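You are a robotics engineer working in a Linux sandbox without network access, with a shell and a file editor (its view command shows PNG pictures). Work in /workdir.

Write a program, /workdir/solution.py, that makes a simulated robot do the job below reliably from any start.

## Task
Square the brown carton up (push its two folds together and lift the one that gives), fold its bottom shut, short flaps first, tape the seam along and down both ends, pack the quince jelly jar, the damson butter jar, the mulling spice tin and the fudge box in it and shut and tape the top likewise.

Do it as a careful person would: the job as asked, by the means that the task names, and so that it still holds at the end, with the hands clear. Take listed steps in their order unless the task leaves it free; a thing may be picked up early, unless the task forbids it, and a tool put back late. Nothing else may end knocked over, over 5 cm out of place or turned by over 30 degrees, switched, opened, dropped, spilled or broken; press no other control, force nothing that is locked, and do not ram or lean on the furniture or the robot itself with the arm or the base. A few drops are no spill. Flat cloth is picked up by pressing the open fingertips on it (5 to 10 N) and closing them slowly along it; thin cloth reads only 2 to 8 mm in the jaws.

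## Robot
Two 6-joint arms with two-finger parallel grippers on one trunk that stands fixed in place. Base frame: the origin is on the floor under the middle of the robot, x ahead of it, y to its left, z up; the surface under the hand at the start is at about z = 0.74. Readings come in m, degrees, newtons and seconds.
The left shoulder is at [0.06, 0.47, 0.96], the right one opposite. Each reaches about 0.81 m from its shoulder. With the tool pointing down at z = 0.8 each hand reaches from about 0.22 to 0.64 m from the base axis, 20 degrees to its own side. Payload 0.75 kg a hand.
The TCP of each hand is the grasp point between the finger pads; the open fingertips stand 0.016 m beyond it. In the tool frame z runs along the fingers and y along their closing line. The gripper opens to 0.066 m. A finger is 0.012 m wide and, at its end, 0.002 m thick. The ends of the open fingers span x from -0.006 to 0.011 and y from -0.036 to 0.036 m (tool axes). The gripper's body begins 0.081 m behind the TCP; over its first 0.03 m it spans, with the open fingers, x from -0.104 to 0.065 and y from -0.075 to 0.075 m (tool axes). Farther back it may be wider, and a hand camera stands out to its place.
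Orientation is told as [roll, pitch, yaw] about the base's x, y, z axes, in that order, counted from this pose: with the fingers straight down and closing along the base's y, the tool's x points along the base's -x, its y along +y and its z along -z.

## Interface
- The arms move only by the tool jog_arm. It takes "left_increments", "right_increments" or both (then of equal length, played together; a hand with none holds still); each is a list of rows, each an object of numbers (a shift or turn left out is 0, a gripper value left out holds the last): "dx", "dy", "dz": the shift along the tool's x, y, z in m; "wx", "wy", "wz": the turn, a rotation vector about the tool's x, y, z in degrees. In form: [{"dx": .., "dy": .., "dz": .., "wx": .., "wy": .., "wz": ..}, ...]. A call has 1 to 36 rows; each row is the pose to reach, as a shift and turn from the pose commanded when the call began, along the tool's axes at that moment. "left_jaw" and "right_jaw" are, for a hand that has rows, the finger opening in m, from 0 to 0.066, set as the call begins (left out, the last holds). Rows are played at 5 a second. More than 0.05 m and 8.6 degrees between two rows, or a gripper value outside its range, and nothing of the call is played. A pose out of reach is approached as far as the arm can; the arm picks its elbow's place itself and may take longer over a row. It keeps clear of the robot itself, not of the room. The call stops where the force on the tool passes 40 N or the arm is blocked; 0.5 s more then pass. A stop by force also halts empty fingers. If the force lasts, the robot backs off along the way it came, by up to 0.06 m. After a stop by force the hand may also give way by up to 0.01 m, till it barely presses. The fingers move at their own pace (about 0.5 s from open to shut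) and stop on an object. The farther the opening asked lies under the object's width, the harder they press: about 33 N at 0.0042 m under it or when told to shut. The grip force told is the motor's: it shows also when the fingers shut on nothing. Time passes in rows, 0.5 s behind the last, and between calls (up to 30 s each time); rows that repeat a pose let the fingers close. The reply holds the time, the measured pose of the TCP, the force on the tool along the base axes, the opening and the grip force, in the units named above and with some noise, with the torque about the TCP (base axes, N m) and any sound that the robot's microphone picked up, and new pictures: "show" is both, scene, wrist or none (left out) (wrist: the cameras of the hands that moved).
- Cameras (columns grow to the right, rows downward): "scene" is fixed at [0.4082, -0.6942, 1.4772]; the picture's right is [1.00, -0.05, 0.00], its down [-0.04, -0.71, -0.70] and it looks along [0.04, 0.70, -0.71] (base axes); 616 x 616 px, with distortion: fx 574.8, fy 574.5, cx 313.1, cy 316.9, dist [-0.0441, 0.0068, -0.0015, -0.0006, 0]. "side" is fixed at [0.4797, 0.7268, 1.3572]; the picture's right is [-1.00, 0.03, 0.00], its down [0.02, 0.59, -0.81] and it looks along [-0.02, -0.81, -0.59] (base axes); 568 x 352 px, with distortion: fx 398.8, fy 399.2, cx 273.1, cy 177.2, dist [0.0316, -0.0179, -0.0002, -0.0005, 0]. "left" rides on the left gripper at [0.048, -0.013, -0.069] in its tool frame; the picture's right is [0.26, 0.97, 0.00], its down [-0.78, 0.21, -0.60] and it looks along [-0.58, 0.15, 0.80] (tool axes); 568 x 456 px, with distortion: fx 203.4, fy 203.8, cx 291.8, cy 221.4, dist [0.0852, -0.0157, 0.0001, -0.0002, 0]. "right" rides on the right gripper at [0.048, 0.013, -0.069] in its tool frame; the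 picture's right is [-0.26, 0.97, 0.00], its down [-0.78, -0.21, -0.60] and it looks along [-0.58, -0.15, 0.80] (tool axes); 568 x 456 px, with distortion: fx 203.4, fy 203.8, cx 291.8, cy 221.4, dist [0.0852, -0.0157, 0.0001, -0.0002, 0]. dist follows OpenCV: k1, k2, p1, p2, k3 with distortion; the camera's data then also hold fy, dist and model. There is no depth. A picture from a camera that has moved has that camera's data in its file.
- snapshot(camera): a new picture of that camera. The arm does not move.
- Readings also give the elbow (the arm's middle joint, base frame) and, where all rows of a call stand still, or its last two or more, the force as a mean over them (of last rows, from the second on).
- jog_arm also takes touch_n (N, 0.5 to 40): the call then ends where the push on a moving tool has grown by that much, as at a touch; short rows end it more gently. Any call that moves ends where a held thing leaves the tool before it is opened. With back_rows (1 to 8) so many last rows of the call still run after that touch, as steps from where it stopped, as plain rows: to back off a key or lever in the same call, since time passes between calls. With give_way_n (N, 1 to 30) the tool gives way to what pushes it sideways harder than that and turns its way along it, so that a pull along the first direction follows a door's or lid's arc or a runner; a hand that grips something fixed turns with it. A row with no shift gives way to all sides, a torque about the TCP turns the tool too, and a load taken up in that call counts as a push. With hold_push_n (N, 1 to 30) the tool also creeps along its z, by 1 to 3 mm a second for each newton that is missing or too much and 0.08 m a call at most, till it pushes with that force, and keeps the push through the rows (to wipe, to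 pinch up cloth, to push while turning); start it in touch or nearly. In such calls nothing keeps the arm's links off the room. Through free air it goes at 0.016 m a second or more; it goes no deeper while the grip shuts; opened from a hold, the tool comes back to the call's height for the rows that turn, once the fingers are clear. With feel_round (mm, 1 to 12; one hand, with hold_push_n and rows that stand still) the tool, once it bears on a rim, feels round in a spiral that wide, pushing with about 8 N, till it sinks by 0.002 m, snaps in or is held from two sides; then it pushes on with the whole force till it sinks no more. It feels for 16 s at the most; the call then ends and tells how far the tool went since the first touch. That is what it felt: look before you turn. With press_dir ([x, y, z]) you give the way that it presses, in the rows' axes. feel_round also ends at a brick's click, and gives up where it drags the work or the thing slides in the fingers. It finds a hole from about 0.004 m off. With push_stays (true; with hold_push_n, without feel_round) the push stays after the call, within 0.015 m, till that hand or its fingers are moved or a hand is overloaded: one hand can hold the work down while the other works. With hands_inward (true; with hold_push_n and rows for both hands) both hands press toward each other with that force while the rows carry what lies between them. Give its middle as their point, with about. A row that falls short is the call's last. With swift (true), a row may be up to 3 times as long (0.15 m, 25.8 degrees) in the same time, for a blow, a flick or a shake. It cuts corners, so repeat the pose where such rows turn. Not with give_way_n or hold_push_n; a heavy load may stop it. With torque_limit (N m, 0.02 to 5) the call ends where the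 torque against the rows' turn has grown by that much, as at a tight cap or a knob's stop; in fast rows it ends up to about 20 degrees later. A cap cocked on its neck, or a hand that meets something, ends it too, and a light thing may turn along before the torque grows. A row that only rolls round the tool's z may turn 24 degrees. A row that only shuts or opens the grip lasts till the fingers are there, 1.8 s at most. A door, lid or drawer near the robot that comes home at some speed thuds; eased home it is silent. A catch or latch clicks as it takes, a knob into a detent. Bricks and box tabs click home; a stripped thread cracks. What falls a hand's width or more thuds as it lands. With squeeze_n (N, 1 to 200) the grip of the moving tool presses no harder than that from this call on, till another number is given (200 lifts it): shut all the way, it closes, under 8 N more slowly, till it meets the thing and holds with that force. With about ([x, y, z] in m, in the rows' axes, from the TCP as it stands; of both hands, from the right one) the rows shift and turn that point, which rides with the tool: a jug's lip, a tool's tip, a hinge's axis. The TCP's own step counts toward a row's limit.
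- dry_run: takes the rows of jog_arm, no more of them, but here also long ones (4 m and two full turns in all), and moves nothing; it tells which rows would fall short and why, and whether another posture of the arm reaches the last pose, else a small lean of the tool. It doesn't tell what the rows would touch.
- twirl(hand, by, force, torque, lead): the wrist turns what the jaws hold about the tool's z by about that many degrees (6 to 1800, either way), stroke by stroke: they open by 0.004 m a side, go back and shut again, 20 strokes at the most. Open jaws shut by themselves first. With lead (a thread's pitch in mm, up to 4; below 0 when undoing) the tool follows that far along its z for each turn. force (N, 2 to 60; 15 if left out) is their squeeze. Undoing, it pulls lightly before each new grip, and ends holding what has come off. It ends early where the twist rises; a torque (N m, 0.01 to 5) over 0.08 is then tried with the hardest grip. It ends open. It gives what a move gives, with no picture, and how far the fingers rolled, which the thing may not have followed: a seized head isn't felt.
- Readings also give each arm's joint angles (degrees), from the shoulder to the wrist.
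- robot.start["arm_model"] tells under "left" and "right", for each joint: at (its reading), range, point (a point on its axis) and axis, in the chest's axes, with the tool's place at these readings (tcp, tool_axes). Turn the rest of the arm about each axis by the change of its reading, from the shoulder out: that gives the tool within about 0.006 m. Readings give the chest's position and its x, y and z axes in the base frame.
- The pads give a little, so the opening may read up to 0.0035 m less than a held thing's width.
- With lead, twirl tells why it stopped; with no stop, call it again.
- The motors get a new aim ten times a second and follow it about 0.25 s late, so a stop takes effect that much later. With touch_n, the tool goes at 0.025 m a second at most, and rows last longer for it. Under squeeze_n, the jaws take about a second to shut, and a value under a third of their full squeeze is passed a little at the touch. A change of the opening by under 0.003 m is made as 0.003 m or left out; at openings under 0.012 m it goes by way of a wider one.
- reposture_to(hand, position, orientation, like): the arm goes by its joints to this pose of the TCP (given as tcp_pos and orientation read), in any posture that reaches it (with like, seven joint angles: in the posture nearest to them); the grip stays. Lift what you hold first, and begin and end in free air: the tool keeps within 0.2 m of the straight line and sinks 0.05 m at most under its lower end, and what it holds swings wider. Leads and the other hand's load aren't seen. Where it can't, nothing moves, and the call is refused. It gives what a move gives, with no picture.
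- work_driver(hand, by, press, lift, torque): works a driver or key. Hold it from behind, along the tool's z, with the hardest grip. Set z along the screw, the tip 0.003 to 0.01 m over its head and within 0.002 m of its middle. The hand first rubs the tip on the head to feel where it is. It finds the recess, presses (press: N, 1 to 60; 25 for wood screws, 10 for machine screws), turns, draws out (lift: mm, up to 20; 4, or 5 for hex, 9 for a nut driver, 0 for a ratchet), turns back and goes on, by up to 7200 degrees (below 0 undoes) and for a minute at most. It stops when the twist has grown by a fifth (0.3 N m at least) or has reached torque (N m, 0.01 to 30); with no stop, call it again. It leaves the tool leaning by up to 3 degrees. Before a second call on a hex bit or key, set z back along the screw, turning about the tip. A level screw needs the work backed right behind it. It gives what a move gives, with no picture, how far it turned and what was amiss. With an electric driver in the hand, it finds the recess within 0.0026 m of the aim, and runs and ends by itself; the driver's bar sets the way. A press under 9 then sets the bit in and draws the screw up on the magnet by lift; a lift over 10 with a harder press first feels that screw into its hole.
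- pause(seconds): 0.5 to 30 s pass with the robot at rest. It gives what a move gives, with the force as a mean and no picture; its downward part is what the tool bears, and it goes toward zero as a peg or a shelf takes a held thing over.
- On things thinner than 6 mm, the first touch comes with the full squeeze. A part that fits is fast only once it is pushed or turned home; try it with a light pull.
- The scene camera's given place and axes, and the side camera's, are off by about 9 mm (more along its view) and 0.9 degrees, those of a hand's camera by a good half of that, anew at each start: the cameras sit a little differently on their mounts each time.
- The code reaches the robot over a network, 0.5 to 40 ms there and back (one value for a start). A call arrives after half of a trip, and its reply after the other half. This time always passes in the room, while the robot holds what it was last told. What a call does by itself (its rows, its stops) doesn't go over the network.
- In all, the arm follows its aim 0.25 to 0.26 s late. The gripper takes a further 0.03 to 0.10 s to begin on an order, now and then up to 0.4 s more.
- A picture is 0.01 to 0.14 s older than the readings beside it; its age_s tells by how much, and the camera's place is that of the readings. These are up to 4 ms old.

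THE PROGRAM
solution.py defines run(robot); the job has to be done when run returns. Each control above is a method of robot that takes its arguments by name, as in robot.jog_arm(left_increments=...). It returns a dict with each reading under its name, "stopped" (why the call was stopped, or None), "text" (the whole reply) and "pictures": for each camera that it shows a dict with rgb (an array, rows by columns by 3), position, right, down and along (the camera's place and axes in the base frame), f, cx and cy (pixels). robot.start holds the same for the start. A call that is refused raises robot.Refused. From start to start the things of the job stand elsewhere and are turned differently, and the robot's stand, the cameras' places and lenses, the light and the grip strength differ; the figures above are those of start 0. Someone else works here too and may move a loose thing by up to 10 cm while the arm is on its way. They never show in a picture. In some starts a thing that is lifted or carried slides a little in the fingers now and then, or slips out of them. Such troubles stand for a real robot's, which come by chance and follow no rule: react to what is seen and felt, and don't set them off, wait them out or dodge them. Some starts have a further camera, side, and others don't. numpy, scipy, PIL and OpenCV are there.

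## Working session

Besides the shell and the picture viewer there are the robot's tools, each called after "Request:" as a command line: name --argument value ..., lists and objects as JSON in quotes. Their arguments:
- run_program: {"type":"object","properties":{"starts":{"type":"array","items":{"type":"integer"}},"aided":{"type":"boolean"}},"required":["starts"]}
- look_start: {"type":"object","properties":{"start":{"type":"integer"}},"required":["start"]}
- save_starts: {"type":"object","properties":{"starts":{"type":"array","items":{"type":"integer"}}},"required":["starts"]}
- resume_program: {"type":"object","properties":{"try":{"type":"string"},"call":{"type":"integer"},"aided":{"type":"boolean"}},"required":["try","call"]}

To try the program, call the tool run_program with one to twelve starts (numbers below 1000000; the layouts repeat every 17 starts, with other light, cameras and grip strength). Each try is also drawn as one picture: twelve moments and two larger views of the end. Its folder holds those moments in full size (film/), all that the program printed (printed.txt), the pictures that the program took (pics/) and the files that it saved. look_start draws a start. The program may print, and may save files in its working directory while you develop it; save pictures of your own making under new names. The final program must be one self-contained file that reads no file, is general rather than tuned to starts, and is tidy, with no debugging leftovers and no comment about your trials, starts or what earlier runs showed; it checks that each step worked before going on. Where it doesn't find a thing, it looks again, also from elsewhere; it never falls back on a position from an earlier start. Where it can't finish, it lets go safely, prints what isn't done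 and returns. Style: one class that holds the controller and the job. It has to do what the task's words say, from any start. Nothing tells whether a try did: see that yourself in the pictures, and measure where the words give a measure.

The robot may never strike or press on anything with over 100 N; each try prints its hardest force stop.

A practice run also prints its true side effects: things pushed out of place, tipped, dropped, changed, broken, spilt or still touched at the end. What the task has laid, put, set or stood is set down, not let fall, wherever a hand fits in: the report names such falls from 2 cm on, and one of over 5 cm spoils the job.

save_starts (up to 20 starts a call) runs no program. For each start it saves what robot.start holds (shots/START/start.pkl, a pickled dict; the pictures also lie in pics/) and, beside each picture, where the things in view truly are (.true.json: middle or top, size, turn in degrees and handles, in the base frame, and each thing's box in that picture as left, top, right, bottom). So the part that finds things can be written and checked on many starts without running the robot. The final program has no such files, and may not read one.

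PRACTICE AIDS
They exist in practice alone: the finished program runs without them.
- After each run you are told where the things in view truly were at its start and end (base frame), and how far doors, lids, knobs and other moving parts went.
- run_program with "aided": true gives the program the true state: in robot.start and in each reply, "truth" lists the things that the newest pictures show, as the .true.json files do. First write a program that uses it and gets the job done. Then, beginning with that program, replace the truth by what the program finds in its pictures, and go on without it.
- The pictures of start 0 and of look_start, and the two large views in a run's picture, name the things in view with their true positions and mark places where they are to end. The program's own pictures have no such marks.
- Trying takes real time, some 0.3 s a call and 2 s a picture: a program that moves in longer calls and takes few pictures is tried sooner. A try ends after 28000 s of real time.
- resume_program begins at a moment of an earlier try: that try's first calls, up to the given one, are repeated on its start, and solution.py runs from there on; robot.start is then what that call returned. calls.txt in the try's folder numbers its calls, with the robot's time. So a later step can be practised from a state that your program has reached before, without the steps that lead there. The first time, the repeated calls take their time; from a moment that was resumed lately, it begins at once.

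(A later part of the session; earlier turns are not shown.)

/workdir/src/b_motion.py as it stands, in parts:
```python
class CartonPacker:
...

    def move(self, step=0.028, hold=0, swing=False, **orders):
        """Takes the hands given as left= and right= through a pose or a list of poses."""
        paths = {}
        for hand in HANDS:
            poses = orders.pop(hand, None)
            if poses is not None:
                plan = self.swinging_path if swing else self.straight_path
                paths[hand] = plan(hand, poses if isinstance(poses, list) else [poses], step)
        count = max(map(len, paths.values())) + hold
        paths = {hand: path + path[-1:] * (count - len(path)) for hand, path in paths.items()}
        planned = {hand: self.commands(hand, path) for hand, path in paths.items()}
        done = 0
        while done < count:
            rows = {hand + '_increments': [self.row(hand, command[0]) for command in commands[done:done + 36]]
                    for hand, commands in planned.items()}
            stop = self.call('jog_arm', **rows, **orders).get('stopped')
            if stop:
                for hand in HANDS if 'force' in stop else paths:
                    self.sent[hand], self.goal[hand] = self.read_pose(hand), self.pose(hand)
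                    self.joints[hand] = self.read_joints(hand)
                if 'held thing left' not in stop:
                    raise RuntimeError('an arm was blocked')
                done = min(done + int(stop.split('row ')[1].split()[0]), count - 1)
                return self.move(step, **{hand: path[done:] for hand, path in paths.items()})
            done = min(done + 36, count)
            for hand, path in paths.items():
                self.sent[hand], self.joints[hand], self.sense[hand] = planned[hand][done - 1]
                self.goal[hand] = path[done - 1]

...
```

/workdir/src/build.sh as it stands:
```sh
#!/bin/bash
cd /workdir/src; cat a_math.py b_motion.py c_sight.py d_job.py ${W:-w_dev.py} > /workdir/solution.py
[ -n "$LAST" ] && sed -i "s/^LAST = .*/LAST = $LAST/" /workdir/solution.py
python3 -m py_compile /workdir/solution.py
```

```bash
cd /workdir/src; cat d_job.py
```

```text
    # ---------------------------------------------------------------- places on the carton

    def flat(self, along, across, height):
        """A point by the lying carton: along its tube and to the left of the panel that lies on the table."""
        return vec(*self.centre, 0) + rot_z(self.turn) @ vec(along, across, height)

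    def at(self, a, b, h):
        return vec(*self.centre, self.rim) + rot_z(self.turn) @ vec(a, b, h)

    def on_flap(self, side, angle, radius, along=0.0):
        """A point on the outside of a flap that is folded in by the angle."""
        hinge, drop = (0.108, 0.004) if side in (FAR, NEAR) else (0.0735, 0.0)
        return self.at(*rot_z(90 * side) @ vec(hinge - radius * sin(angle) + 0.002 * cos(angle), along,
                                               radius * cos(angle) + 0.002 * sin(angle) - drop))

    def lookout(self, hand):
        """A pose clear of the work from which the hand's camera sees the standing carton."""
        side = 1 if hand == 'left' else -1
        axes = aim(-55 * side, 42)
        return vec(*self.centre, self.rim) - 0.27 * axes[:, 2], axes

    # ---------------------------------------------------------------- the job

    def survey(self):
        self.repose('left', (vec(0.34, 0.14, 1.04), aim(0, 14)))
        self.repose('right', (vec(0.34, -0.4, 1.04), aim(0, 14)))
        self.find_flat_carton()
        self.find_goods()
        self.find_gun()
        ahead = self.centre[0]
        self.bottom_place = vec(max(0.385, ahead - 0.08), -0.115), -22
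        self.turning_place = vec(max(0.335, ahead - 0.1), -0.14), 0
        self.top_place = vec(max(0.385, ahead - 0.08), -0.13), -33

    def square_up(self):
        for _ in range(3):
            self.raise_walls()
            self.see_lying_carton()
            if self.opening > 40:
                return
        raise RuntimeError('the carton does not open')

    def raise_walls(self):
        """Pushes the two folds together, lifts the right one and bends the creases past square."""
        turn, start = self.turn, self.opening if self.opening > 8 else 0
        along, inward, up = rot_z(turn).T
        left_fold = self.flat(0, 0.113, TABLE + 0.005)
        right_fold = self.flat(0, -0.11 - 2 * HALF_WIDE * cos(start), TABLE + 0.007 + 2 * HALF_WIDE * sin(start))
        tilt = np.interp(np.linalg.norm(left_fold - SHOULDER['left']), (0.62, 0.73), (25, 52))
        left_axes, right_axes = aim(turn - 66, tilt), aim(turn + 90, 22)
        self.move(left=(left_fold + 0.02 * inward + 0.09 * up, left_axes), left_jaw=0.0, swing=True,
                  right=(right_fold - 0.025 * inward + 0.09 * up, right_axes), right_jaw=0.04)
        self.see_lying_carton(close=True)
        self.move(left=raised(self.goal['left'], -0.072), right=raised(self.goal['right'], -0.09 if start else -0.072))
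        if not self.feel({hand: -0.007 * up for hand in HANDS[:1 if start else 2]}, 0.005, 8):
            raise RuntimeError('the table is not where it was seen')
        self.move(left=(self.pose('left')[0] - 0.015 * inward, left_axes), step=0.01,
                  right=(self.pose('right')[0] + 0.018 * inward + 0.002 * up, right_axes))
        for _ in range(9):
            self.move(left=(self.goal['left'][0] - 0.003 * inward, left_axes),
                      right=(self.goal['right'][0] + 0.005 * inward, right_axes))
            if self.lag('right') @ inward < (-0.004 if start else -0.010):
                break
        stop = self.goal['left'][0]
        hinge = self.goal['right'][0] + inward * (self.lag('right') @ inward) + 0.15 * (cos(start) * inward - sin(start) * up)
        room = min((place - left_fold[:2]) @ inward[:2] for place, _ in self.goods.values())

        def shift(angle):
            """The carton is carried off the robot's stand early on and away from the goods later."""
            return (np.clip(0.395 - self.centre[0], 0, 0.025) * np.clip(angle / 20, 0, 1) * along
                    - np.clip(0.225 - room, 0, 0.06) * np.clip((angle - 50) / 40, 0, 1) * inward)

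        def right_pose(angle):
            radius = np.interp(angle, (0, 20, 32, 60, 90), (0.138, 0.137, 0.144, 0.144, 0.139))
            return hinge + shift(angle) + radius * (sin(angle) * up - cos(angle) * inward), right_axes

        def left_pose(angle):
            height = np.interp(angle, (25, 45, 80, 100), (0, 0.002, 0.003, 0.026))
            return (stop + shift(angle) + height * (up + inward * np.tan(np.radians(max(angle - 90, 0)))),
                    aim(turn - np.interp(angle, (50, 95), (66, 86)), np.interp(angle, (50, 100), (tilt, 62))))

        for angles in (sweep(start + 3, max(start + 3, 45), 3.5), sweep(max(start, 45) + 4, 105, 4)):
            self.move(right=[right_pose(angle) for angle in angles], left=[left_pose(angle) for angle in angles])
        for angle in (112, 118, 123, 128):
            self.move(right=right_pose(angle), left=left_pose(angle))
            if self.lag('right') @ inward < -0.009:
                break
        angles = sweep(angle - 10, 40)
        back = [(right_pose(angle)[0] + shift(90) - shift(angle), right_axes) for angle in angles]
        self.move(right=back + [(back[-1][0] - 0.04 * inward, right_axes)], left=[left_pose(max(angle, 100)) for angle in angles])
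        self.move(left=[raised(self.goal['left'], 0.13), (self.flat(-0.06, 0.15, 1.04), aim(turn - 60, 30))], swing=True,
                  right=[raised(self.goal['right'], 0.1), (self.flat(-0.1, -0.22, 1.04), aim(turn + 50, 30))])

    def stand_up(self):
        """Pinches the upper wall, stands the tube bottom up and shears it square."""
        def roof(along, tilt, height=0.0):
            return (self.flat(along, -2 * HALF_WIDE * cos(self.opening) + 0.01,
                              TABLE + 0.005 + 2 * HALF_WIDE * sin(self.opening) + height), aim(self.turn, tilt, -90))

        self.move(right=roof(-0.15, 50, 0.1), right_jaw=OPEN, swing=True)
        self.see_lying_carton(close=True)
        self.move(right=roof(-0.145, 56, 0.012))
        self.move(right=[roof(-0.1, 60, 0.012), roof(-0.06, 70, 0.012), roof(-0.033, 85, 0.008)], step=0.016)
        self.grip('right', 0.0)
        if not 0.001 < self.width('right') < 0.008:
            raise RuntimeError('the carton\'s wall is not in the jaws')
        self.move(right=raised(self.goal['right'], 0.98 - self.goal['right'][0][2]))
        pitched = self.turn + 90
        self.centre, self.turn = self.bottom_place
        self.rim = RIM_UPSIDE_DOWN

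        def hanging(azimuth, height):
            return self.at(0, 0, height) + rot_z(azimuth) @ vec(0, -HALF_WIDE, 0), aim(azimuth, 0)

        self.move(right=[(vec(0.45, -0.17, 0.99), aim(pitched, 0)), hanging(pitched + 25, 0.045), hanging(180 + self.turn, 0.015)],
                  left=[(self.at(-0.2, 0.14, 0.15), aim(self.turn - 15, 35)), (self.at(-0.22, -0.01, 0.13), aim(self.turn, 50))],
                  swing=True)
        self.feel({'right': vec(0, 0, -0.007)}, 0.004, 8)
        self.see_standing_carton()
        axes = aim(self.turn, 50)
        self.centre = self.at(HALF_WIDE * sin(self.skew), 0, 0)[:2]
        self.move(left=[(self.at(-0.2, -0.035, 0.07), axes), (self.at(-0.19, -0.035, 0.015), axes),
                        (self.at(-0.15, -0.035, 0.015), axes)], left_jaw=0.0)
        self.move(left=(self.at(-0.095, -0.035, 0.015), axes), step=0.012)
        self.move(left=[(self.at(-0.16, -0.035, 0.015), axes), (self.at(-0.19, -0.02, 0.08), axes)], left_jaw=0.04)
        self.grip('right', 0.05)
        axes = aim(180 + self.turn, 0)
        self.move(right=[(self.at(0, 0.07, 0.04), lean(self.turn + 90, 8, axes)),
                         (self.at(0, 0.06, 0.1), lean(self.turn + 90, 18, axes)),
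                         (self.at(0.02, 0, 0.14), lean(self.turn + 90, 15, aim(self.turn + 130, 0)))])

    def shut_flaps(self):
        self.see_standing_carton()
        self.fold_short_flaps()
        if self.rim == RIM_UPSIDE_DOWN:
            self.twist_left_flap_in()
        self.fold_long_flaps()
        self.hold_seam()

    def fold_short_flaps(self):
        """Folds both at once, so that the carton stays put, and leaves the right hand's open fingers on them."""
        right_axes, left_axes = aim(self.turn, 0, -90), aim(self.turn, 50)

        def far(angle):
            point = self.on_flap(FAR, angle, np.interp(angle, (20, 100), (0.055, FLAP)),
                                 np.interp(angle, (40, 90), (0, -0.018)))
            return point - rot_z(self.turn) @ vec(0.035, 0, 0), right_axes

        def near(angle):
            return self.on_flap(NEAR, angle, np.interp(angle, (0, 100), (0.055, 0.042))), left_axes

        self.move(right=(self.at(0.085, 0, 0.11), lean(self.turn + 90, 5, right_axes)), right_jaw=OPEN,
                  left=(self.at(-0.16, 0, 0.08), left_axes), left_jaw=0.04, swing=True)
        self.move(right=far(-15), left=near(-20))
        angles = sweep(-5, 105 if self.rim == RIM_UPSIDE_DOWN else 101)
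        self.move(right=[far(angle) for angle in angles], left=[near(angle) for angle in angles])
        self.move(left=(self.at(-0.17, 0, 0.06), left_axes))

    def twist_left_flap_in(self):
        """Turns the left flap by a pinch on its end, which does not push the empty carton away."""
        def pinch(angle, back=0.0, height=0.0):
            return (self.on_flap(LEFT, angle, 0.052, 0.082 + back) + vec(0, 0, height),
                    from_rotvec(rot_z(self.turn)[:, 0] * angle) @ aim(self.turn, 80))

        self.move(left=pinch(0, 0.085, 0.01), left_jaw=0.05, swing=True)
        self.see_standing_carton(close=True)
        self.move(left=[pinch(0, 0.06), pinch(0)])
        self.grip('left', 0.0)
        self.move(left=[pinch(angle, 0, -0.005) for angle in sweep(0, 72, 6)])
        self.move(left=pinch(55), left_jaw=0.014, hold=1)
        self.move(left=pinch(45, 0.07))
        self.move(left=pinch(30, 0.09, 0.05))

    def fold_long_flaps(self):
        self.see_standing_carton(close=True)
        left_axes, right_axes = aim(self.turn - 70, 55), aim(self.turn + 90, 55)

        def push(side, angle, along):
            if angle < -30:
                out = np.interp(angle, (-60, -30), (0.17, 0.105))
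                return self.at(*rot_z(90 * side) @ vec(out, along, np.interp(angle, (-60, -30), (0.0, 0.03))))
            return self.on_flap(side, angle, np.interp(angle, (-30, 30, 90), (0.05, 0.052, 0.04)), along)

        first = self.flaps[LEFT] - 20
        self.move(left=[(self.at(-0.19, 0.12, 0.1), aim(self.turn - 30, 50)),
                        (push(LEFT, max(first, -60), 0.06) + rot_z(self.turn) @ vec(-0.015, 0.03, 0.02), left_axes)],
                  left_jaw=0.03, swing=True)
        if first < 0:
            self.move(left=[(push(LEFT, angle, 0.06), left_axes) for angle in sweep(max(first, -60), 60)],
                      right=(self.goal['right'][0], lean(self.turn + 90, 12, self.goal['right'][1])))
            first = 60
        self.move(right=(self.at(0.02, -0.03, 0.11), lean(self.turn + 90, 15, aim(self.turn, 0, -90))))
        start = max(self.flaps[RIGHT] - 30, -60)
        self.move(right=[(self.at(0.03, -0.15, 0.11), aim(self.turn + 90, 35)),
                         (push(RIGHT, start, 0.025) + rot_z(self.turn) @ vec(0, -0.02, 0), right_axes)], right_jaw=0.03,
                  left=[(push(LEFT, angle, 0.06), left_axes) for angle in sweep(first, 90)]
                  + [(self.at(-0.04, 0.04, -0.015), left_axes)])
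        self.see_standing_carton(close=True)
        self.move(right=[(push(RIGHT, angle, 0.025), right_axes) for angle in sweep(start, 90)]
                  + [(self.at(0.025, -0.035, -0.01), right_axes)])
        self.move(left=(self.at(-0.05, 0.07, 0.07), left_axes), right=(self.at(0.025, -0.07, 0.07), right_axes))

    def hold_seam(self):
        """Presses both long flaps down with the left hand's open fingers, one on each."""
        self.move(left=(self.at(-0.13, 0, 0.11), aim(self.turn, 50)), left_jaw=OPEN, right=self.lookout('right'), swing=True)
        self.see_standing_carton(close=True)
        axes = aim(self.turn, 50)
        self.move(left=[(self.at(-0.02, 0, 0.075), axes), (self.at(-0.02, 0, -0.035), axes)], step=0.02)

    # ---------------------------------------------------------------- taping

    def gun_grip(self, droop, height=0.0):
        """The right hand's pose on the gun at its resting place, the handle lifted so that the head droops."""
        middle, yaw = self.gun
        head = vec(0.15, 0, -0.025)
        point = middle + rot_z(yaw) @ (head + rot_y(droop) @ (GUN_GRIP - head))
        return point + vec(0, 0, height - TCP_TO_TIP), aim(yaw, 0, 180)

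    def gun_pose(self, a, h, tilt, b=0.0):
        """The right hand's pose for the roller's middle at a, b, h, the handle tilted toward the near end."""
        offset, tilt_error, side_error = self.gun_error
        gun = rot_z(self.turn) @ rot_x(-side_error) @ rot_y(tilt_error - tilt) @ np.array([[0, 1, 0], [0, 0, -1], [-1, 0, 0]])
        axes = gun @ rot_y(-GUN_DROOP) @ TOOL_DOWN @ rot_z(180)
        return self.at(*(vec(a, b, h) - offset)) + gun @ (GUN_GRIP - GUN_ROLLER) + TCP_TO_TIP * axes[:, 2], axes

    def suit_gun_to_wrist(self):
        """The wrist has a dead sector; there the jaws turn the gun by a few degrees as they shut."""
        middle, yaw = self.gun
        grip = middle + rot_z(yaw) @ GUN_GRIP
        toward = np.degrees(np.arctan2(grip[1] - SHOULDER['right'][1], grip[0] - SHOULDER['right'][0]))
        if abs(yaw - toward) < 10:
            yaw = toward + (10 if yaw - toward > -3 else -10)
        self.gun = grip - rot_z(yaw) @ GUN_GRIP, yaw

    def take_gun(self):
        self.suit_gun_to_wrist()
        self.move(right=self.gun_grip(0, 0.16), right_jaw=OPEN, swing=True)
        self.find_gun()
        self.suit_gun_to_wrist()
        self.move(right=self.gun_grip(0, 0.07), swing=True)
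        self.move(right=[self.gun_grip(0, 0.04), self.gun_grip(0)], step=0.018)
        self.grip('right', 0.0, hold=4, squeeze_n=10)
        if not 0.015 < self.width('right') < 0.035:
            raise RuntimeError('the tape gun\'s handle is not in the jaws')
        self.move(right=[self.gun_grip(droop) for droop in sweep(4, GUN_DROOP, 4)])
        self.grip('right', 0.0, squeeze_n=200)
        self.gun_error = vec(0, 0, -0.012), 0.0, 0.0

    def put_gun_back(self):
        self.move(right=self.gun_grip(GUN_DROOP, 0.09), swing=True)
        self.move(right=[self.gun_grip(GUN_DROOP, 0.02)] + [self.gun_grip(droop) for droop in sweep(GUN_DROOP, 0, 5)],
                  step=0.02)
        self.grip('right', OPEN)
        self.move(right=self.gun_grip(0, 0.18))
        self.find_gun()

    def tape_seam(self):
        self.take_gun()
        self.move(right=self.gun_grip(GUN_DROOP, 0.07))
        self.move(right=[self.gun_pose(0.15, 0.05, 0, -0.12), self.gun_pose(0.15, 0.035, 0)], swing=True)
        for _ in range(2):
            self.see_roller(0.15, 0.035)
            self.move(right=self.gun_pose(0.15, 0.035, 0))
        self.lay_tape()
        self.move(right=[self.gun_pose(-0.16, 0.07, 35), self.gun_pose(-0.02, 0.08, 15, -0.17)],
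                  left=[raised(self.goal['left'], 0.09), self.lookout('left')])
        self.see_tape()
        self.put_gun_back()

    def lay_tape(self):
        """One stroke up the far wall, along the seam and down the near wall, where the blade cuts it."""
        gun = self.gun_pose
        self.move(right=[gun(0.15, -0.055, 0), gun(0.135, -0.055, 0)], step=0.02)
        self.move(right=gun(0.097, -0.055, 0), step=0.01)
        self.move(right=[gun(0.097, -0.005, 0), gun(0.1, 0.012, 0), gun(0.095, 0.014, 0), gun(0.085, 0, 0),
                         gun(0.06, -0.004, 0)], step=0.006)
        self.see_roller(0.06, 0.015, pressed=True)
        axes = aim(self.turn - 70, 55)
        self.move(left=(self.at(-0.04, 0, 0.05), aim(self.turn, 50)))
        self.move(left=[(self.at(-0.08, 0.07, 0.06), aim(self.turn - 30, 30)), (self.at(0, 0.07, 0.05), axes)], swing=True)
        self.move(left=(self.at(0, 0.055, -0.03), axes), left_jaw=0.04, step=0.018)
        self.move(right=[gun(0.02, -0.004, 10), gun(-0.02, -0.005, 22), gun(-0.06, -0.008, 38), gun(-0.1, -0.012, 53)],
                  step=0.01)
        self.move(right=[gun(-0.115, -0.01, 57), gun(-0.112, -0.02, 60), gun(-0.1, -0.025, 60), gun(-0.1, -0.065, 60)],
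                  step=0.006)
        self.move(right=gun(-0.105, -0.065, 45))
        self.move(right=gun(-0.11, -0.06, 30))
        self.move(right=gun(-0.16, -0.04, 35), step=0.012)

    # ---------------------------------------------------------------- turning over and packing

    def clamp(self, hand, gap, h, pitch, spin, roll=0.0):
        """The pose of a hand at a long wall, `gap` off it, rolled about the line between the hands."""
        side = 1 if hand == 'left' else -1
        axes = from_rotvec(rot_z(self.turn)[:, 1] * roll) @ aim(self.turn - 90 * side, 90 - pitch, spin)
        return self.at(0, side * (0.0785 + gap), h), axes

    def both(self, poses_of):
        return {hand: poses_of(hand) for hand in HANDS}

    def squeeze(self, lag):
        across = rot_z(self.turn)[:, 1]
        for _ in range(8):
            self.move(left=(self.goal['left'][0] - 0.005 * across, self.goal['left'][1]),
                      right=(self.goal['right'][0] + 0.005 * across, self.goal['right'][1]))
            if (self.lag('left') - self.lag('right')) @ across > lag:
                return (self.goal['left'][0] - self.goal['right'][0]) @ across / 2 - 0.0785
        raise RuntimeError('the carton is not between the hands')

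    def turn_over(self):
        self.move(right=self.lookout('right'), swing=True)
        self.see_standing_carton()
        h = -WALL + 0.032
        self.move(**self.both(lambda hand: self.clamp(hand, 0.05, 0.04, 45, 180)), left_jaw=OPEN, right_jaw=OPEN, swing=True)
        self.see_standing_carton(close=True)
        self.move(**self.both(lambda hand: [self.clamp(hand, 0.03, h, 45, 180), self.clamp(hand, 0.008, h, 45, 180)]))
        gap = self.squeeze(0.014)
        first, poses = (self.centre, self.turn), {hand: [] for hand in HANDS}
        top, low = 0.95 - self.rim, RIM_UPRIGHT - 0.007 - self.rim
        stages = [(0.5 * part, 0, 45 - 15 * part, h + (top - h) * part ** 0.7) for part in np.linspace(0, 1, 9)[1:]] \
            + [(0.5 + 0.5 * part, 180 * part, 30 - 60 * part, top) for part in np.linspace(0, 1, 34)[1:]] \
            + [(1, 180, -30 - 15 * part, top + (low - top) * part) for part in np.linspace(0, 1, 7)[1:]]
        for part, roll, pitch, height in stages:
            self.centre, self.turn = (start + (end - start) * part for start, end in zip(first, self.turning_place))
            for hand in HANDS:
                poses[hand].append(self.clamp(hand, gap - 0.008 * (1 - abs(pitch) / 45), height, pitch, 180, ROLL_SIGN * roll))
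        self.move(**poses)
        self.rim = RIM_UPRIGHT
        self.move(**self.both(lambda hand: raised(self.goal[hand], -0.032)), step=0.008)
        self.move(**self.both(lambda hand: [self.clamp(hand, 0.035, -0.03, 45, 0), self.clamp(hand, 0.07, 0.12, 55, 0)]))

    def spread_flaps(self):
        """Bends both long flaps outward at once, to make room for the hand."""
        self.see_standing_carton()

        def inside(hand, angle, height=0.0):
            side = 1 if hand == 'left' else -1
            axes = lean(self.turn - 90 * side, np.interp(angle, (0, 60), (24, 4)), aim(self.turn + SPREAD_SPIN[hand], 0))
            inner_finger = self.on_flap(LEFT if side > 0 else RIGHT, -angle, 0.052) + vec(0, 0, height)
            outward = axes[:, 1] * np.sign(axes[:, 1] @ rot_z(self.turn)[:, 1] * side)
            return inner_finger + outward * np.interp(angle, (0, 60), (0.033, 0.033)), axes

        self.move(**self.both(lambda hand: inside(hand, -15, 0.06)), left_jaw=OPEN, right_jaw=OPEN, swing=True)
        self.move(**self.both(lambda hand: [inside(hand, -15)] + [inside(hand, angle) for angle in sweep(0, 112, 8)]))
        self.move(**self.both(lambda hand: [inside(hand, 80), inside(hand, 50, 0.02), inside(hand, 40, 0.09)]))
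        self.move(**self.both(self.lookout), swing=True)
        self.see_standing_carton()

    def grasp_pose(self, name, azimuth, tilt, height=0.0):
        return vec(*self.goods[name][0], BOARD + GOODS[name][1] - GRIP_DEPTH[name] + height), aim(azimuth, tilt)

    def pick(self, name, tilt):
        azimuth = self.choose_azimuth(name, tilt)
        self.move(left=self.grasp_pose(name, azimuth, tilt, 0.13), left_jaw=OPEN, swing=True)
        self.find_goods()
        self.move(left=self.grasp_pose(name, azimuth, tilt, 0.06))
        self.find_goods()
        self.move(left=[self.grasp_pose(name, azimuth, tilt, 0.04), self.grasp_pose(name, azimuth, tilt)], step=0.015)
        self.grip('left', 0.0, hold=4, squeeze_n=10 if name == 'fudge box' else 200)
        if not 0.04 < self.width('left') < 0.06:
            raise RuntimeError(f'the {name} is not in the jaws')
        self.move(left=self.grasp_pose(name, azimuth, tilt, 0.2 - GOODS[name][1]))

    def choose_azimuth(self, name, tilt):
        place, yaw = self.goods[name]
        toward = np.degrees(np.arctan2(*(place - SHOULDER['left'][:2])[::-1]))
        others = [other[0] - place for key, other in self.goods.items() if key != name]
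        if name == 'fudge box':
            options = [yaw - 90, yaw + 90]
        elif others:
            nearest = min(others, key=np.linalg.norm)
            options = np.degrees(np.arctan2(nearest[1], nearest[0])) + np.arange(45, 360, 90)
        else:
            options = [toward]
        return min(options, key=lambda azimuth: abs((azimuth - toward + 180) % 360 - 180))

    def bring_carton_near(self):
        """Pushes the carton to the left with the right hand, into the left arm's reach."""
        reach = np.sqrt(0.595 ** 2 - (self.centre[0] - SHOULDER['left'][0]) ** 2)
        way = SHOULDER['left'][1] - reach - self.centre[1]
        self.move(right=self.clamp('right', 0.13, 0.03, 35, 0), right_jaw=OPEN, swing=True)
        self.move(right=[self.clamp('right', 0.09, -0.06, 27, 0), self.clamp('right', 0.01, -0.06, 27, 0)])
        self.turn = 0
        self.move(right=self.clamp('right', -way, -0.06, 27, 0), step=0.012)
        self.centre = self.centre + vec(0, way)
        self.move(right=[self.clamp('right', 0.09, -0.06, 27, 0), self.clamp('right', 0.14, 0.05, 35, 0)])
        self.move(right=self.lookout('right'), swing=True)

    def place(self, name, a, b, azimuth, tilt, tip=0.0):
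        def pose(a, b, lift):
            axes = lean(self.turn, tip * np.clip((0.14 - lift) / 0.05, 0, 1), aim(self.turn + azimuth, tilt))
            height = FLOOR - self.rim + GOODS[name][1] - GRIP_DEPTH[name] + 0.026 * sin(tip) + lift
            return self.at(a, b, height), axes

        self.move(left=pose(0, 0.14, 0.165), swing=True)
        self.see_standing_carton()
        self.move(left=[pose(a * 0.3, 0.06, 0.145), pose(a * 0.6, b * 0.4 + 0.01, 0.105), pose(a, b, 0.05)], step=0.02)
        self.move(left=pose(a, b, 0.004), step=0.012)
        self.grip('left', 0.063)
        self.move(left=[pose(a, b, 0.05), pose(a * 0.6, b * 0.4 + 0.01, 0.105), pose(a * 0.3, 0.06, 0.145), pose(0, 0.14, 0.165)])
        self.see_standing_carton()
        del self.goods[name]

    def pack_fudge(self):
        self.pick('fudge box', 11)
        self.bring_carton_near()
        self.place('fudge box', 0.055, -0.018, -90, 11, 22)

    def pack_tin(self):
        self.pick('spice tin', 15)
        self.place('spice tin', -0.005, -0.035, -90, 15)

    def pack_quince(self):
        self.pick('quince jar', 3)
        self.place('quince jar', -0.005, 0.032, -90, 3)

    def pack_damson(self):
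        self.pick('damson jar', 10)
        self.place('damson jar', -0.066, 0.0, -180, 10)

    def slide_to_top_place(self):
        self.move(**self.both(lambda hand: self.clamp(hand, 0.13, 0.04, 35, 0)), left_jaw=0.0, right_jaw=0.0, swing=True)
        self.move(**self.both(lambda hand: [self.clamp(hand, 0.09, -0.055, 27, 0), self.clamp(hand, 0.008, -0.055, 27, 0)]))
        gap = self.squeeze(0.012)
        first, poses = (self.centre, self.turn), {hand: [] for hand in HANDS}

        def pose(hand, gap, h):
            point, axes = self.clamp(hand, gap, h, 27, 0)
            return point, rot_z(-0.8 * self.turn if hand == 'left' else 0) @ axes

        for part in np.linspace(0, 1, 15):
            self.centre, self.turn = (start + (end - start) * part for start, end in zip(first, self.top_place))
            for hand in HANDS:
                poses[hand].append(pose(hand, gap, -0.055))
        self.move(**poses)
        self.move(**self.both(lambda hand: [pose(hand, 0.07, -0.055), pose(hand, 0.11, 0.0), pose(hand, 0.1, 0.1)]))
        self.move(**self.both(self.lookout), swing=True)

    def finish(self):
        self.move(right=self.lookout('right'), swing=True)
        self.see_tape()

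    def steps(self):
        return [('find the things', self.survey), ('square the carton up', self.square_up),
                ('stand it bottom up', self.stand_up), ('fold the bottom shut', self.shut_flaps),
                ('tape the bottom', self.tape_seam), ('turn it over', self.turn_over),
                ('spread the top flaps', self.spread_flaps), ('pack the fudge box', self.pack_fudge),
                ('pack the tin', self.pack_tin), ('pack the quince jar', self.pack_quince),
                ('pack the damson jar', self.pack_damson), ('slide the carton', self.slide_to_top_place),
                ('fold the top shut', self.shut_flaps), ('tape the top', self.tape_seam), ('finish', self.finish)]


ROLL_SIGN = 1
SPREAD_SPIN = {'left': 0, 'right': 0}
GRIP_DEPTH = {'fudge box': 0.014, 'spice tin': 0.014, 'quince jar': 0.018, 'damson jar': 0.018}
```

```bash
cd /workdir/src; cat w_dev.py; cat fake2.py
```

```text
# ======================================================================== development wrapper
import glob, os, pickle, time, traceback


def rpy_of(axes):
    return Rotation.from_matrix(axes @ TOOL_DOWN).as_euler('xyz', degrees=True)


def true_standing(T):
    c = T['brown carton']; A = (c['yaw'] + 90) % 180 - 90; P = {'front': np.array(c['centre'][:2])}
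    for k in ('left', 'right', 'back'):
        for n, f in ((k + ' wall', 'centre'), (k + ' bottom flap', 'pivot'), (k + ' top flap', 'pivot')):
            if n in T: P[k] = np.array(T[n][f][:2]); break
    if 'back' in P: m = (P['front'] + P['back']) / 2
    elif 'left' in P and 'right' in P: m = (P['left'] + P['right']) / 2
    else: m = np.array(T['inside']['top'][:2])
    d = rot_z(-A)[:2, :2] @ (P['front'] - m); skew = np.degrees(np.arctan(d[0] / d[1]))
    flaps = {}
    for n, t in T.items():
        if 'flap' in n and t['pivot'][2] > c['centre'][2]:
            d = rot_z(-A)[:2, :2] @ (np.array(t['pivot'][:2]) - m)
            flaps[(FAR if d[0] > 0 else NEAR) if n.split()[0] in ('left', 'right') else (LEFT if d[1] > 0 else RIGHT)] = t['now']
    return m, A, skew, flaps


def true_opening(T):
    return T['left wall']['now'] if 'left wall' in T else T['right wall']['now'] if 'right wall' in T else 180 - T['back wall']['now'] if 'back wall' in T else np.nan


def true_roller(T, centre, turn, rim):
    t = T.get('red tape gun')
    if not t or 'handles' not in t: return None
    M = rot_z(turn); d = M.T @ (vec(*t['handles'][0]) - vec(*t['centre'])); c = M.T @ (vec(*t['centre']) - vec(*centre, rim))
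    lam = np.degrees(np.arctan2(-d[0], d[2]) - np.arctan2(.0165, .093)); side = t['tilt'] - 90
    z = -.1415 * cos(lam) - .05 * sin(lam)
    return c + vec(.1415 * sin(lam) - .05 * cos(lam), -z * sin(side), z * cos(side)), lam, side


TRUE_NAME = {'fudge box': 'fudge box', 'spice tin': 'mulling spice tin', 'quince jar': 'quince jelly jar', 'damson jar': 'damson butter jar'}


class Logged(CartonPacker):
    KEEP = ('robot', 'out', 'log', 'reading', 'began', 'looks', 'T')

    def __init__(self, robot):
        self.n = 0; self.out = open('out.txt', 'w'); self.log = []; self.looks = []; self.began = time.time(); self.T = {}; self.first = 0
        self.note_truth(robot.start)
        super().__init__(robot)
        if robot.start['time'] > 0:
            key = self.key(robot.start)
            for f in sorted(glob.glob('/workdir/runs/*/states.pkl'))[::-1]:
                S = pickle.load(open(f, 'rb'))
                near = [k for k in S if k[0] == key[0] and np.abs(np.subtract(k, key)).max() < 0.0006]
                if near:
                    self.__dict__.update(S[near[0]]); self.say('resumed', f, self.first); break
            else:
                raise SystemExit('no state for ' + str(key))

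    @staticmethod
    def key(r): return (round(r['time'], 1), *r['left_tcp_pos'], *r['right_tcp_pos'])

    def say(self, *a): print(*a, file=self.out, flush=True)

    def note_truth(self, reply):
        if 'truth' in reply: self.T = {t['name'].replace('brown carton ', ''): t for t in reply['truth']}

    def truth_text(self):
        T, o = self.T, ''
        if 'brown carton' in T:
            c = T['brown carton']
            if 60 < c['tilt'] < 120:
                try:
                    m, A, sk, fl = true_standing(T)
                    o += f"S({m[0]*1000:.0f},{m[1]*1000:.0f},{c['centre'][2]*1000:.0f}) A{A:.0f} t{c['tilt']} sk{sk:.0f} " + ' '.join('FLNR'[k] + f'{v:.0f}' for k, v in sorted(fl.items()))
                except Exception: o += 'S?'
            else: o += f"C({c['centre'][0]*1000:.0f},{c['centre'][1]*1000:.0f},{c['centre'][2]*1000:.0f}) y{c['yaw']:.0f} t{c['tilt']} th{true_opening(T):.0f}"
        return o

    def call(self, control, **arguments):
        reply = super().call(control, **arguments); self.n += 1; self.note_truth(reply)
        self.log.append(dict(n=self.n, control=control, L={k: v for k, v in reply.items() if k != 'pictures'}))
        if control == 'jog_arm': self.pending = [h for h in HANDS if h + '_increments' in arguments]
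        return reply

    def move(self, *a, **k):
        import sys
        f = sys._getframe(1)
        while f.f_code.co_name in ('move', 'grip', 'feel'): f = f.f_back
        n = len(self.sounds)
        try: super().move(*a, **k)
        finally:
            L = self.reading; s = f"[{self.n}] {f.f_code.co_name}:{f.f_lineno} t={L['time']} {self.truth_text()}"
            for h in HANDS:
                if k.get(h) is not None: s += f" |{h[0]} e={np.round(self.lag(h)*1000).astype(int)} F={np.round(L[h+'_wrist_force']).astype(int)} w={L[h+'_grip_width']*1000:.0f}"
            if self.sounds[n:]: s += ' HEARD ' + ','.join(self.sounds[n:])
            if L.get('stopped'): s += ' STOP ' + L['stopped'][:90]
            self.say(s + self.extra())
            self.log[-1]['goal'] = dict(self.goal); self.log[-1]['at'] = (f.f_code.co_name, f.f_lineno)

    def extra(self):
        s = ''
        if getattr(self, 'gun_error', None) is not None and self.T.get('red tape gun', {}).get('tilt', 0) > 65:
            r = true_roller(self.T, self.centre, self.turn, self.rim)
            if r: s += f" roller{np.round(r[0]*1000).astype(int)} l{r[1]:.0f} s{r[2]}"
        elif self.T.get('red tape gun', {}).get('tilt', 0) > 1: t = self.T['red tape gun']; s += f" G{t['centre']} y{t['yaw']} t{t['tilt']}"
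        for k, n in TRUE_NAME.items():
            t = self.T.get(n)
            if t and (t['foot_top_z'][0] > .7495 or t['tilt'] > 1): s += f" {k[:3]}{np.round(np.array(t['centre'])*1000).astype(int)}t{t['tilt']}"
        return s

    def work(self):
        S = {}; steps = self.steps()
        try:
            for i in range(self.first, min(len(steps), LAST + 1)):
                self.first = i
                if self.n:
                    S[self.key(self.reading)] = pickle.loads(pickle.dumps({k: v for k, v in self.__dict__.items() if k not in self.KEEP}))
                    pickle.dump(S, open('states.pkl', 'wb'))
                self.say(f'=== {i} {steps[i][0]} call={self.n} t={self.reading["time"]} W={time.time()-self.began:.0f}')
                steps[i][1]()
            self.say('=== END', self.reading['time'])
        except Exception:
            self.say('=== FAILED', traceback.format_exc()[-900:])
            if 'Fake' in str(self.robot): raise
            for c in self.robot.start['pictures']: self.call('snapshot', camera=c)
        finally:
            pickle.dump(self.log, open('log.pkl', 'wb')); pickle.dump(self.looks, open('looks.pkl', 'wb'))


class Aided(Logged):
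    """Perception by the true state; takes the pictures for later work on the eyes."""

    def shoot(self, tag, *cams):
        import sys
        f = sys._getframe(2); T = {}; pics = {}
        for c in cams:
            if c == 'side' and not self.has_side: continue
            r = self.call('snapshot', camera=c); T.update(self.T)
            p = r['pictures'][c]; pics[c] = {k: v for k, v in p.items() if k != 'rgb'}
            if 'rgb' in p: pics[c]['sum'] = int(p['rgb'].sum())
        self.T = T
        self.looks.append(dict(tag=tag, at=(f.f_code.co_name, f.f_lineno), step=self.first, n=self.n, T=T, pics=pics, L={k: v for k, v in self.reading.items() if k not in ('pictures', 'truth')},
                               goal=dict(self.goal), sense=dict(self.sense), belief={k: pickle.loads(pickle.dumps(getattr(self, k, None))) for k in ('centre', 'turn', 'rim', 'opening', 'flaps', 'skew', 'goods', 'gun')}))
        return T

    def init_sight(self):
        super().init_sight(); self.has_side = 'side' in self.robot.start['pictures']; self.packed = set()

    def find_flat_carton(self): self.see_lying_carton()

    def see_lying_carton(self, close=False):
        T = self.shoot('lying', 'left', 'right', 'side', 'scene'); c = T['brown carton']
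        self.centre, self.turn, self.opening = np.array(c['centre'][:2]), c['yaw'] + 90, true_opening(T)

    def see_standing_carton(self, close=False):
        T = self.shoot('standing', 'left', 'right', 'side', 'scene')
        self.centre, self.turn, self.skew, flaps = true_standing(T)
        for k, v in flaps.items(): self.flaps[k] = v
        self.say('   see', self.truth_text(), self.inside_text())

    def inside_text(self):
        s = ''
        for k, n in TRUE_NAME.items():
            t = self.T.get(n)
            if t:
                d = rot_z(-self.turn) @ (vec(*t['centre']) - vec(*self.centre, FLOOR))
                if abs(d[0]) < .12 and abs(d[1]) < .08: s += f" {k[:3]}{np.round(d*1000).astype(int)}t{t['tilt']}"
        return s

    def find_goods(self):
        T = self.shoot('goods', 'left', 'scene')
        for k, n in TRUE_NAME.items():
            if n in T and (k in self.goods or self.first == 0): self.goods[k] = (np.array(T[n]['centre'][:2]), T[n]['yaw'])

    def find_gun(self):
        T = self.shoot('gun', 'right', 'scene')
        if 'red tape gun' in T: t = T['red tape gun']; self.gun = (np.array(t['centre']), t['yaw']); self.say('   gun', t['centre'], t['yaw'], t['tilt'])

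    def see_roller(self, a, h, pressed=False):
        T = self.shoot('roller', 'left', 'right', 'side', 'scene'); r = true_roller(T, self.centre, self.turn, self.rim)
        if r is None or 'Fake' in str(self.robot): return
        off, dl, ds = self.gun_error
        if pressed: self.gun_error = off + vec(0, r[0][1], 0), dl, ds + r[2]
        else: self.gun_error = off + r[0] - vec(a, 0, h), dl + r[1], ds + r[2]
        self.say('   gun_error', np.round(self.gun_error[0] * 1000), np.round(self.gun_error[1:]))

    def see_tape(self): self.shoot('tape', 'left', 'right', 'side', 'scene')


LAST = 99


def run(robot):
    Aided(robot).work()
"offline reach and clearance check of solution.py with an ideal robot"
import sys,os,json,pickle,importlib.util,numpy as np
sys.path.insert(0,'/workdir/dev'); import geo
from scipy.spatial import cKDTree
sp=importlib.util.spec_from_file_location('sol','/workdir/solution.py'); S=importlib.util.module_from_spec(sp); sp.loader.exec_module(S)
from scipy.spatial.transform import Rotation as Rot
np.set_printoptions(precision=3,suppress=True,linewidth=200)
GUN={0:(.543,-.572,-13),1:(.472,-.578,21),4:(.427,-.459,17)}
try: GUN.update({int(k):v for k,v in json.load(open('/workdir/src/guns.json')).items()})
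except FileNotFoundError: pass
class Fake:
    def __init__(s,k):
        s.start=pickle.load(open(f'/workdir/shots/{k}/start.pkl','rb'))
    def snapshot(s,camera): return {'pictures':{camera:{}}}
class Job(S.Aided):
    def setup(s,k):
        s.k=k; s.warn={}; T={}
        for c in ('scene','side','left','right'):
            try:
                for t in json.load(open(f'/workdir/shots/{k}/pics/000_{c}.true.json'))['things']: T[t['name']]=t
            except FileNotFoundError: pass
        s.T0=T; s.w={h:.066 for h in S.HANDS}; s.t=0; s.cx=T['brown carton']['centre'][0]; s.opened=False
    def flag(s,what,v):
        f=sys._getframe(1)
        while f.f_code.co_name in ('move','grip','feel','commands','flag'): f=f.f_back
        key=(s.first,f.f_code.co_name,f.f_lineno,what); s.warn[key]=min(s.warn.get(key,1e9),round(v))
    def pose(s,h): return s.goal[h] if hasattr(s,'goal') else s.read_pose(h)
    def lag(s,h): return np.zeros(3)
    def width(s,h): return {2:.003,4:.022,13:.022}.get(s.first,.052)
    def feel(s,steps,lag,tries):
        n=1
        s.move(**{h:(s.goal[h][0]+(2 if s.first==1 else 4)*d,s.goal[h][1]) for h,d in steps.items()}); s.t+=2.5; return True
    def squeeze(s,lag): s.t+=3; return -.01
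    def call(s,control,**a):
        s.n+=1; s.log.append({})
        if control=='jog_arm':
            for h in S.HANDS:
                if h+'_jaw' in a: s.w[h]=a[h+'_jaw']
                if h+'_increments' in a:
                    r=np.array([[0]*6]+[list(x.values()) for x in a[h+'_increments']]); n=len(r)-1
                    assert np.linalg.norm(np.diff(r[:,:3],axis=0),axis=1).max()<.05,'row too long'
                    R=Rot.from_rotvec(r[:,3:],degrees=True); assert np.degrees((R[:-1].inv()*R[1:]).magnitude()).max()<8.6,'row turns too far'
            s.t+=n*.2+.55
        if control=='reposture_to': s.t+=2.5
        s.reading['time']=round(s.t,1); return {}
    def reach(s,h,pose,near):
        q=S.inverse(h,pose,near)
        if q is None:
            import lib0
            raise RuntimeError(f'{h} {pose[0]} z{pose[1][:,2]} q={lib0.ik(h,pose[0]-.016*pose[1][:,2],pose[1],near)}')
        return q
    def commands(s,h,path):
        r=super().commands(h,path); Q=np.array([s.joints[h]]+[c[1] for c in r]); s.cur=getattr(s,'cur',{}); s.cur[h]=path
        if s.first:
            m=np.abs(np.diff(Q,axis=0)).max()
            if m>15: s.flag(h+' fast joint',-m)
        m=np.minimum(Q-S.JOINT_RANGE[:,0],S.JOINT_RANGE[:,1]-Q)
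        if m.min()<6: s.flag(h+f' limit q{m.min(0).argmin()+1}',m.min())
        if Q[:,2].min()<24: s.flag(h+' stretched',Q[:,2].min())
        if np.abs(Q[:,4]).min()<12: s.flag(h+' wrist straight',np.abs(Q[:,4]).min())
        G=geo.hand(s.w[h])-[0,0,.016]; body=G[G[:,2]<-.05]
        for p,R in path:
            P=p+body@R.T
            d=P[:,2].min()-.74
            if d<.015: s.flag(h+' table',d*1000)
            d=np.hypot(np.maximum(P[:,0]-.18,0),np.maximum(P[:,2]-.833,0)).min()
            if d<.02: s.flag(h+' platform',d*1000)
            m=(np.abs(P[:,1]-s.T0['brown carton']['centre'][1]-.05)<.28)&(P[:,2]<1.05)
            d=((s.cx+.17-P[m,0])*.906+(P[m,2]-.74)*.42).min() if m.any() else 1
            if d<.02: s.flag(h+' leaflet',d*1000)
            P=p+G@R.T
            for n,(c,y) in s.goods.items():
                if s.first>=7 and n==list(S.GOODS)[s.first-7 if s.first<11 else 0]: continue
                d=np.hypot(np.maximum(np.linalg.norm(P[:,:2]-c,axis=1)-(.036 if n[0]=='f' else .027),0),np.maximum(P[:,2]-.748-S.GOODS[n][1],0)).min()
                if d<.012: s.flag(h+' '+n,d*1000)
        return r
    def move(s,*a,**k):
        s.cur={}; old=dict(s.goal); S.CartonPacker.move(s,*a,**k)
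        n=max(len(v) for v in s.cur.values()); P={h:s.cur.get(h,[old[h]]*n) for h in S.HANDS}
        for i in range(n):
            C=[P[h][i][0]+(geo.hand(s.w[h])-[0,0,.016])@P[h][i][1].T for h in S.HANDS]
            d=cKDTree(C[0]).query(C[1])[0].min()
            if d<.03: s.flag('hands',d*1000)
    def see_lying_carton(s,close=False):
        s.centre,s.turn=np.array(s.T0['brown carton']['centre'][:2]),0
        if s.first==1 and not close: s.opened=True
        s.opening=48 if s.opened else 2
    def see_standing_carton(s,close=False):
        if s.first==6: s.flaps=np.array([0,-60,0,-60.])
        if s.first==3 and sys._getframe(1).f_code.co_name=='fold_long_flaps': s.flaps[1]=39
    def find_goods(s):
        if s.first==0: s.goods={k:(np.array(s.T0[n]['centre'][:2]),s.T0[n]['yaw']) for k,n in S.TRUE_NAME.items()}
    def find_gun(s):
        c=s.T0['brown carton']['centre']; g=GUN.get(s.k,(c[0]+.06,max(c[1]-.43,-.62),5)); s.gun=(np.array([g[0],g[1],.769]),g[2])
    def see_roller(s,*a,**k): pass
    def see_tape(s): pass
os.makedirs('/tmp/fk',exist_ok=True); os.chdir('/tmp/fk'); W={}
for k in map(int,sys.argv[1:] or range(17)):
    j=Job(Fake(k)); j.setup(k)
    try: j.work(); print(k,'ok',round(j.t),end='; ')
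    except Exception as e:
        import traceback; tb=[f for f in traceback.extract_tb(e.__traceback__) if f.name not in ('move','commands','reach','work','swinging_path','<module>','call')]
        print(k,'FAIL step',j.first,e,[(f.name,f.lineno) for f in tb])
    for key,v in j.warn.items(): W.setdefault(key,[]).append((k,v))
print()
for key in sorted(W):
    v=W[key]; print(*key,':',' '.join(f'{a}:{b}' for a,b in v) if len(v)<6 else f'{len(v)} layouts, worst {min(v,key=lambda x:x[1])}')
```

```bash
cd /workdir/src; sed -i 's/^ROLL_SIGN = 1/ROLL_SIGN = -1/' d_job.py; bash build.sh; python3 fake2.py 0 3 4 10 2>&1 | tail -60
```

```text
0 FAIL step 7 row too long [('pack_fudge', 680), ('place', 673)]
3 FAIL step 7 row too long [('pack_fudge', 680), ('place', 673)]
4 FAIL step 7 row too long [('pack_fudge', 680), ('place', 673)]
10 FAIL step 7 row too long [('pack_fudge', 680), ('place', 673)]

1 raise_walls 327 left wrist straight : 10:6
1 raise_walls 328 left wrist straight : 10:5
1 raise_walls 330 left wrist straight : 10:5
1 raise_walls 333 left wrist straight : 10:6
1 raise_walls 356 left fast joint : 4:-17
1 raise_walls 356 left table : 10:12
1 raise_walls 356 left wrist straight : 10:10
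2 stand_up 375 right platform : 3:18 4:18 10:18
2 stand_up 376 right platform : 3:4 4:4 10:4
2 stand_up 377 right platform : 3:18 4:18 10:18
3 fold_long_flaps 458 hands : 0:24 3:24 4:24 10:24
3 fold_long_flaps 467 right fast joint : 0:-16 3:-16 4:-16 10:-16
3 fold_short_flaps 429 hands : 0:20 3:20 4:20 10:20
3 twist_left_flap_in 442 hands : 0:27 3:27 4:27 10:27
3 twist_left_flap_in 443 hands : 0:25 3:25 4:25 10:25
4 put_gun_back 523 right limit q6 : 0:3 3:6 10:4
4 put_gun_back 524 right limit q6 : 0:3 3:6 10:4
4 put_gun_back 526 right limit q6 : 0:5
4 put_gun_back 527 right limit q6 : 0:5
4 take_gun 510 right limit q6 : 0:5
4 take_gun 513 right limit q6 : 0:5
4 take_gun 514 right limit q6 : 0:5
4 take_gun 515 right limit q6 : 0:5
4 take_gun 518 right limit q6 : 0:3 3:6 10:4
4 take_gun 519 right limit q6 : 0:3 3:6 10:4
4 tape_seam 532 right limit q6 : 0:3 3:6 10:4
4 tape_seam 533 right limit q6 : 0:3 3:6 10:4
5 turn_over 584 right limit q6 : 0:5
```

```bash
cd /workdir/src; sed -n 668,682p ../solution.py; cat ../dev/geo.py | head -60
```

```text
        self.move(left=pose(0, 0.14, 0.165), swing=True)
        self.see_standing_carton()
        self.move(left=[pose(a * 0.3, 0.06, 0.145), pose(a * 0.6, b * 0.4 + 0.01, 0.105), pose(a, b, 0.05)], step=0.02)
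        self.move(left=pose(a, b, 0.004), step=0.012)
        self.grip('left', 0.063)
        self.move(left=[pose(a, b, 0.05), pose(a * 0.6, b * 0.4 + 0.01, 0.105), pose(a * 0.3, 0.06, 0.145), pose(0, 0.14, 0.165)])
        self.see_standing_carton()
        del self.goods[name]

    def pack_fudge(self):
        self.pick('fudge box', 11)
        self.bring_carton_near()
        self.place('fudge box', 0.055, -0.018, -90, 11, 22)

    def pack_tin(self):
from lib0 import *
def boxpts(x,y,d,n=(4,5,3)):
    P=np.array(np.meshgrid(np.linspace(*x,n[0]),np.linspace(*y,n[1]),np.linspace(*d,n[2]))).reshape(3,-1).T
    return np.c_[P[:,:2],.016-P[:,2]]
def hand(w):
    P=[]
    for d in np.linspace(0,.092,16):
        for x in (max(-.03,-.006-d*.3),min(.04,.008+d*.38)):
            for y in (w/2,min(w/2+.003+d*.466,w/2+.042)): P+=[(x,y,.016-d),(x,-y,.016-d)]
    return np.r_[P,boxpts((-.03,.04),(-.075,.075),(.094,.12),(6,9,3)),boxpts((.04,.065),(-.025,.025),(.095,.115),(3,3,2)),boxpts((-.115,-.07),(-.03,.03),(.112,.155),(4,4,4)),boxpts((-.07,.035),(-.03,.03),(.13,.2),(5,3,4))]
def clear(P,long=(0,0),short=(0,0)):
    "P in carton frame (a,b,height over inside floor): signed distance to the solid round the funnel"
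    out=np.full(P.shape[:-1],1.)
    for k,half,top,angs in ((0,.1045,.093,short),(1,.070,.097,long)):
        for s,ang in zip((1,-1),angs):
            u=s*P[...,k]-half; h=P[...,2]-top; o=np.abs(P[...,1-k])-(.072,.107)[k]
            t=np.array([sn(ang),cs(ang)]); e=.075*t
            dw=np.hypot(u,np.maximum(h,0)); c=np.clip(u*t[0]+h*t[1],0,.075); df=np.hypot(u-c*t[0],h-c*t[1])
            under=(u>0)&(u*t[1]-h*t[0]>0)&(h<e[1])
            d=np.minimum(dw,df); d=np.where(o>0,np.hypot(d,o),np.where(under,-np.minimum(d,e[1]-h),d))
            out=np.minimum(out,d)
    return out.min(-1)
def best(c,A,a,b,zt,long,short,azs=range(0,360,15),off=(0,),w=.06,hnd='left'):
    G=hand(w); res=[]
    for az in azs:
        for t in range(0,55,5):
            for sp in (0,180):
                for o in off:
                    R=aim(az,t,sp); p=V(a-o*cs(az),b-o*sn(az),zt)-.016*R[:,2]
                    pw=V(*c,.748)+Rz(A)@p; Rw=Rz(A)@R
                    q=max((ik(hnd,pw,Rw,flip=f) for f in (0,1)),key=margin)
                    if margin(q)<5 or q[2]<24: continue
                    res.append((round(1000*clear(p+G@R.T,long,short)),az,t,sp,o))
    return max(res) if res else None
if __name__=='__main__':
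  for c in ((.33,-.02),(.33,-.06),(.35,-.10),(.35,-.14)):
    for A in (0,-30,-60):
      for long,short in (((55,55),(0,0)),((55,55),(55,55))):
        print(c,f'd={np.hypot(c[0]-.06,c[1]-.47):.2f}',A,short[0],end=' ')
        for n,a,b,zt in (('jarR',0,-.04,.06),('jarL',0,.04,.06),('tinN',-.075,0,.04),('tinF',.075,0,.04)): print(n,best(c,A,a,b,zt,long,short),end=' ')
        for n,a in (('fN',-.062),('fF',.062)): print(n,best(c,A,a,0,.026,long,short,(0,180),(-.02,0,.02)),end=' ')
        print()
```

```bash
cd /workdir/src; sed -i 's/def move(self, step=0.028/def move(self, step=0.025/' b_motion.py; bash build.sh; python3 fake2.py 2>&1 | awk 'NR<=18 || $1>=5' | tail -80
```

```text
0 FAIL step 7 row too long [('pack_fudge', 680), ('place', 673)]
1 FAIL step 7 row too long [('pack_fudge', 680), ('place', 673)]
2 FAIL step 7 row too long [('pack_fudge', 680), ('place', 673)]
3 FAIL step 7 row too long [('pack_fudge', 680), ('place', 673)]
4 FAIL step 7 row too long [('pack_fudge', 680), ('place', 673)]
5 FAIL step 7 row too long [('pack_fudge', 680), ('place', 673)]
6 FAIL step 7 row too long [('pack_fudge', 680), ('place', 673)]
7 FAIL step 7 row too long [('pack_fudge', 680), ('place', 673)]
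8 FAIL step 7 row too long [('pack_fudge', 680), ('place', 673)]
9 FAIL step 7 row too long [('pack_fudge', 680), ('place', 673)]
10 FAIL step 7 row too long [('pack_fudge', 680), ('place', 673)]
11 FAIL step 7 row too long [('pack_fudge', 680), ('place', 673)]
12 FAIL step 7 row too long [('pack_fudge', 680), ('place', 673)]
13 FAIL step 7 row too long [('pack_fudge', 680), ('place', 673)]
14 FAIL step 7 row too long [('pack_fudge', 680), ('place', 673)]
15 FAIL step 7 row too long [('pack_fudge', 680), ('place', 673)]
16 FAIL step 7 row too long [('pack_fudge', 680), ('place', 673)]

5 turn_over 584 right limit q6 : 6 layouts, worst (0, 5)
7 pick 631 left platform : 6:9
7 pick 632 left platform : 6:9
```

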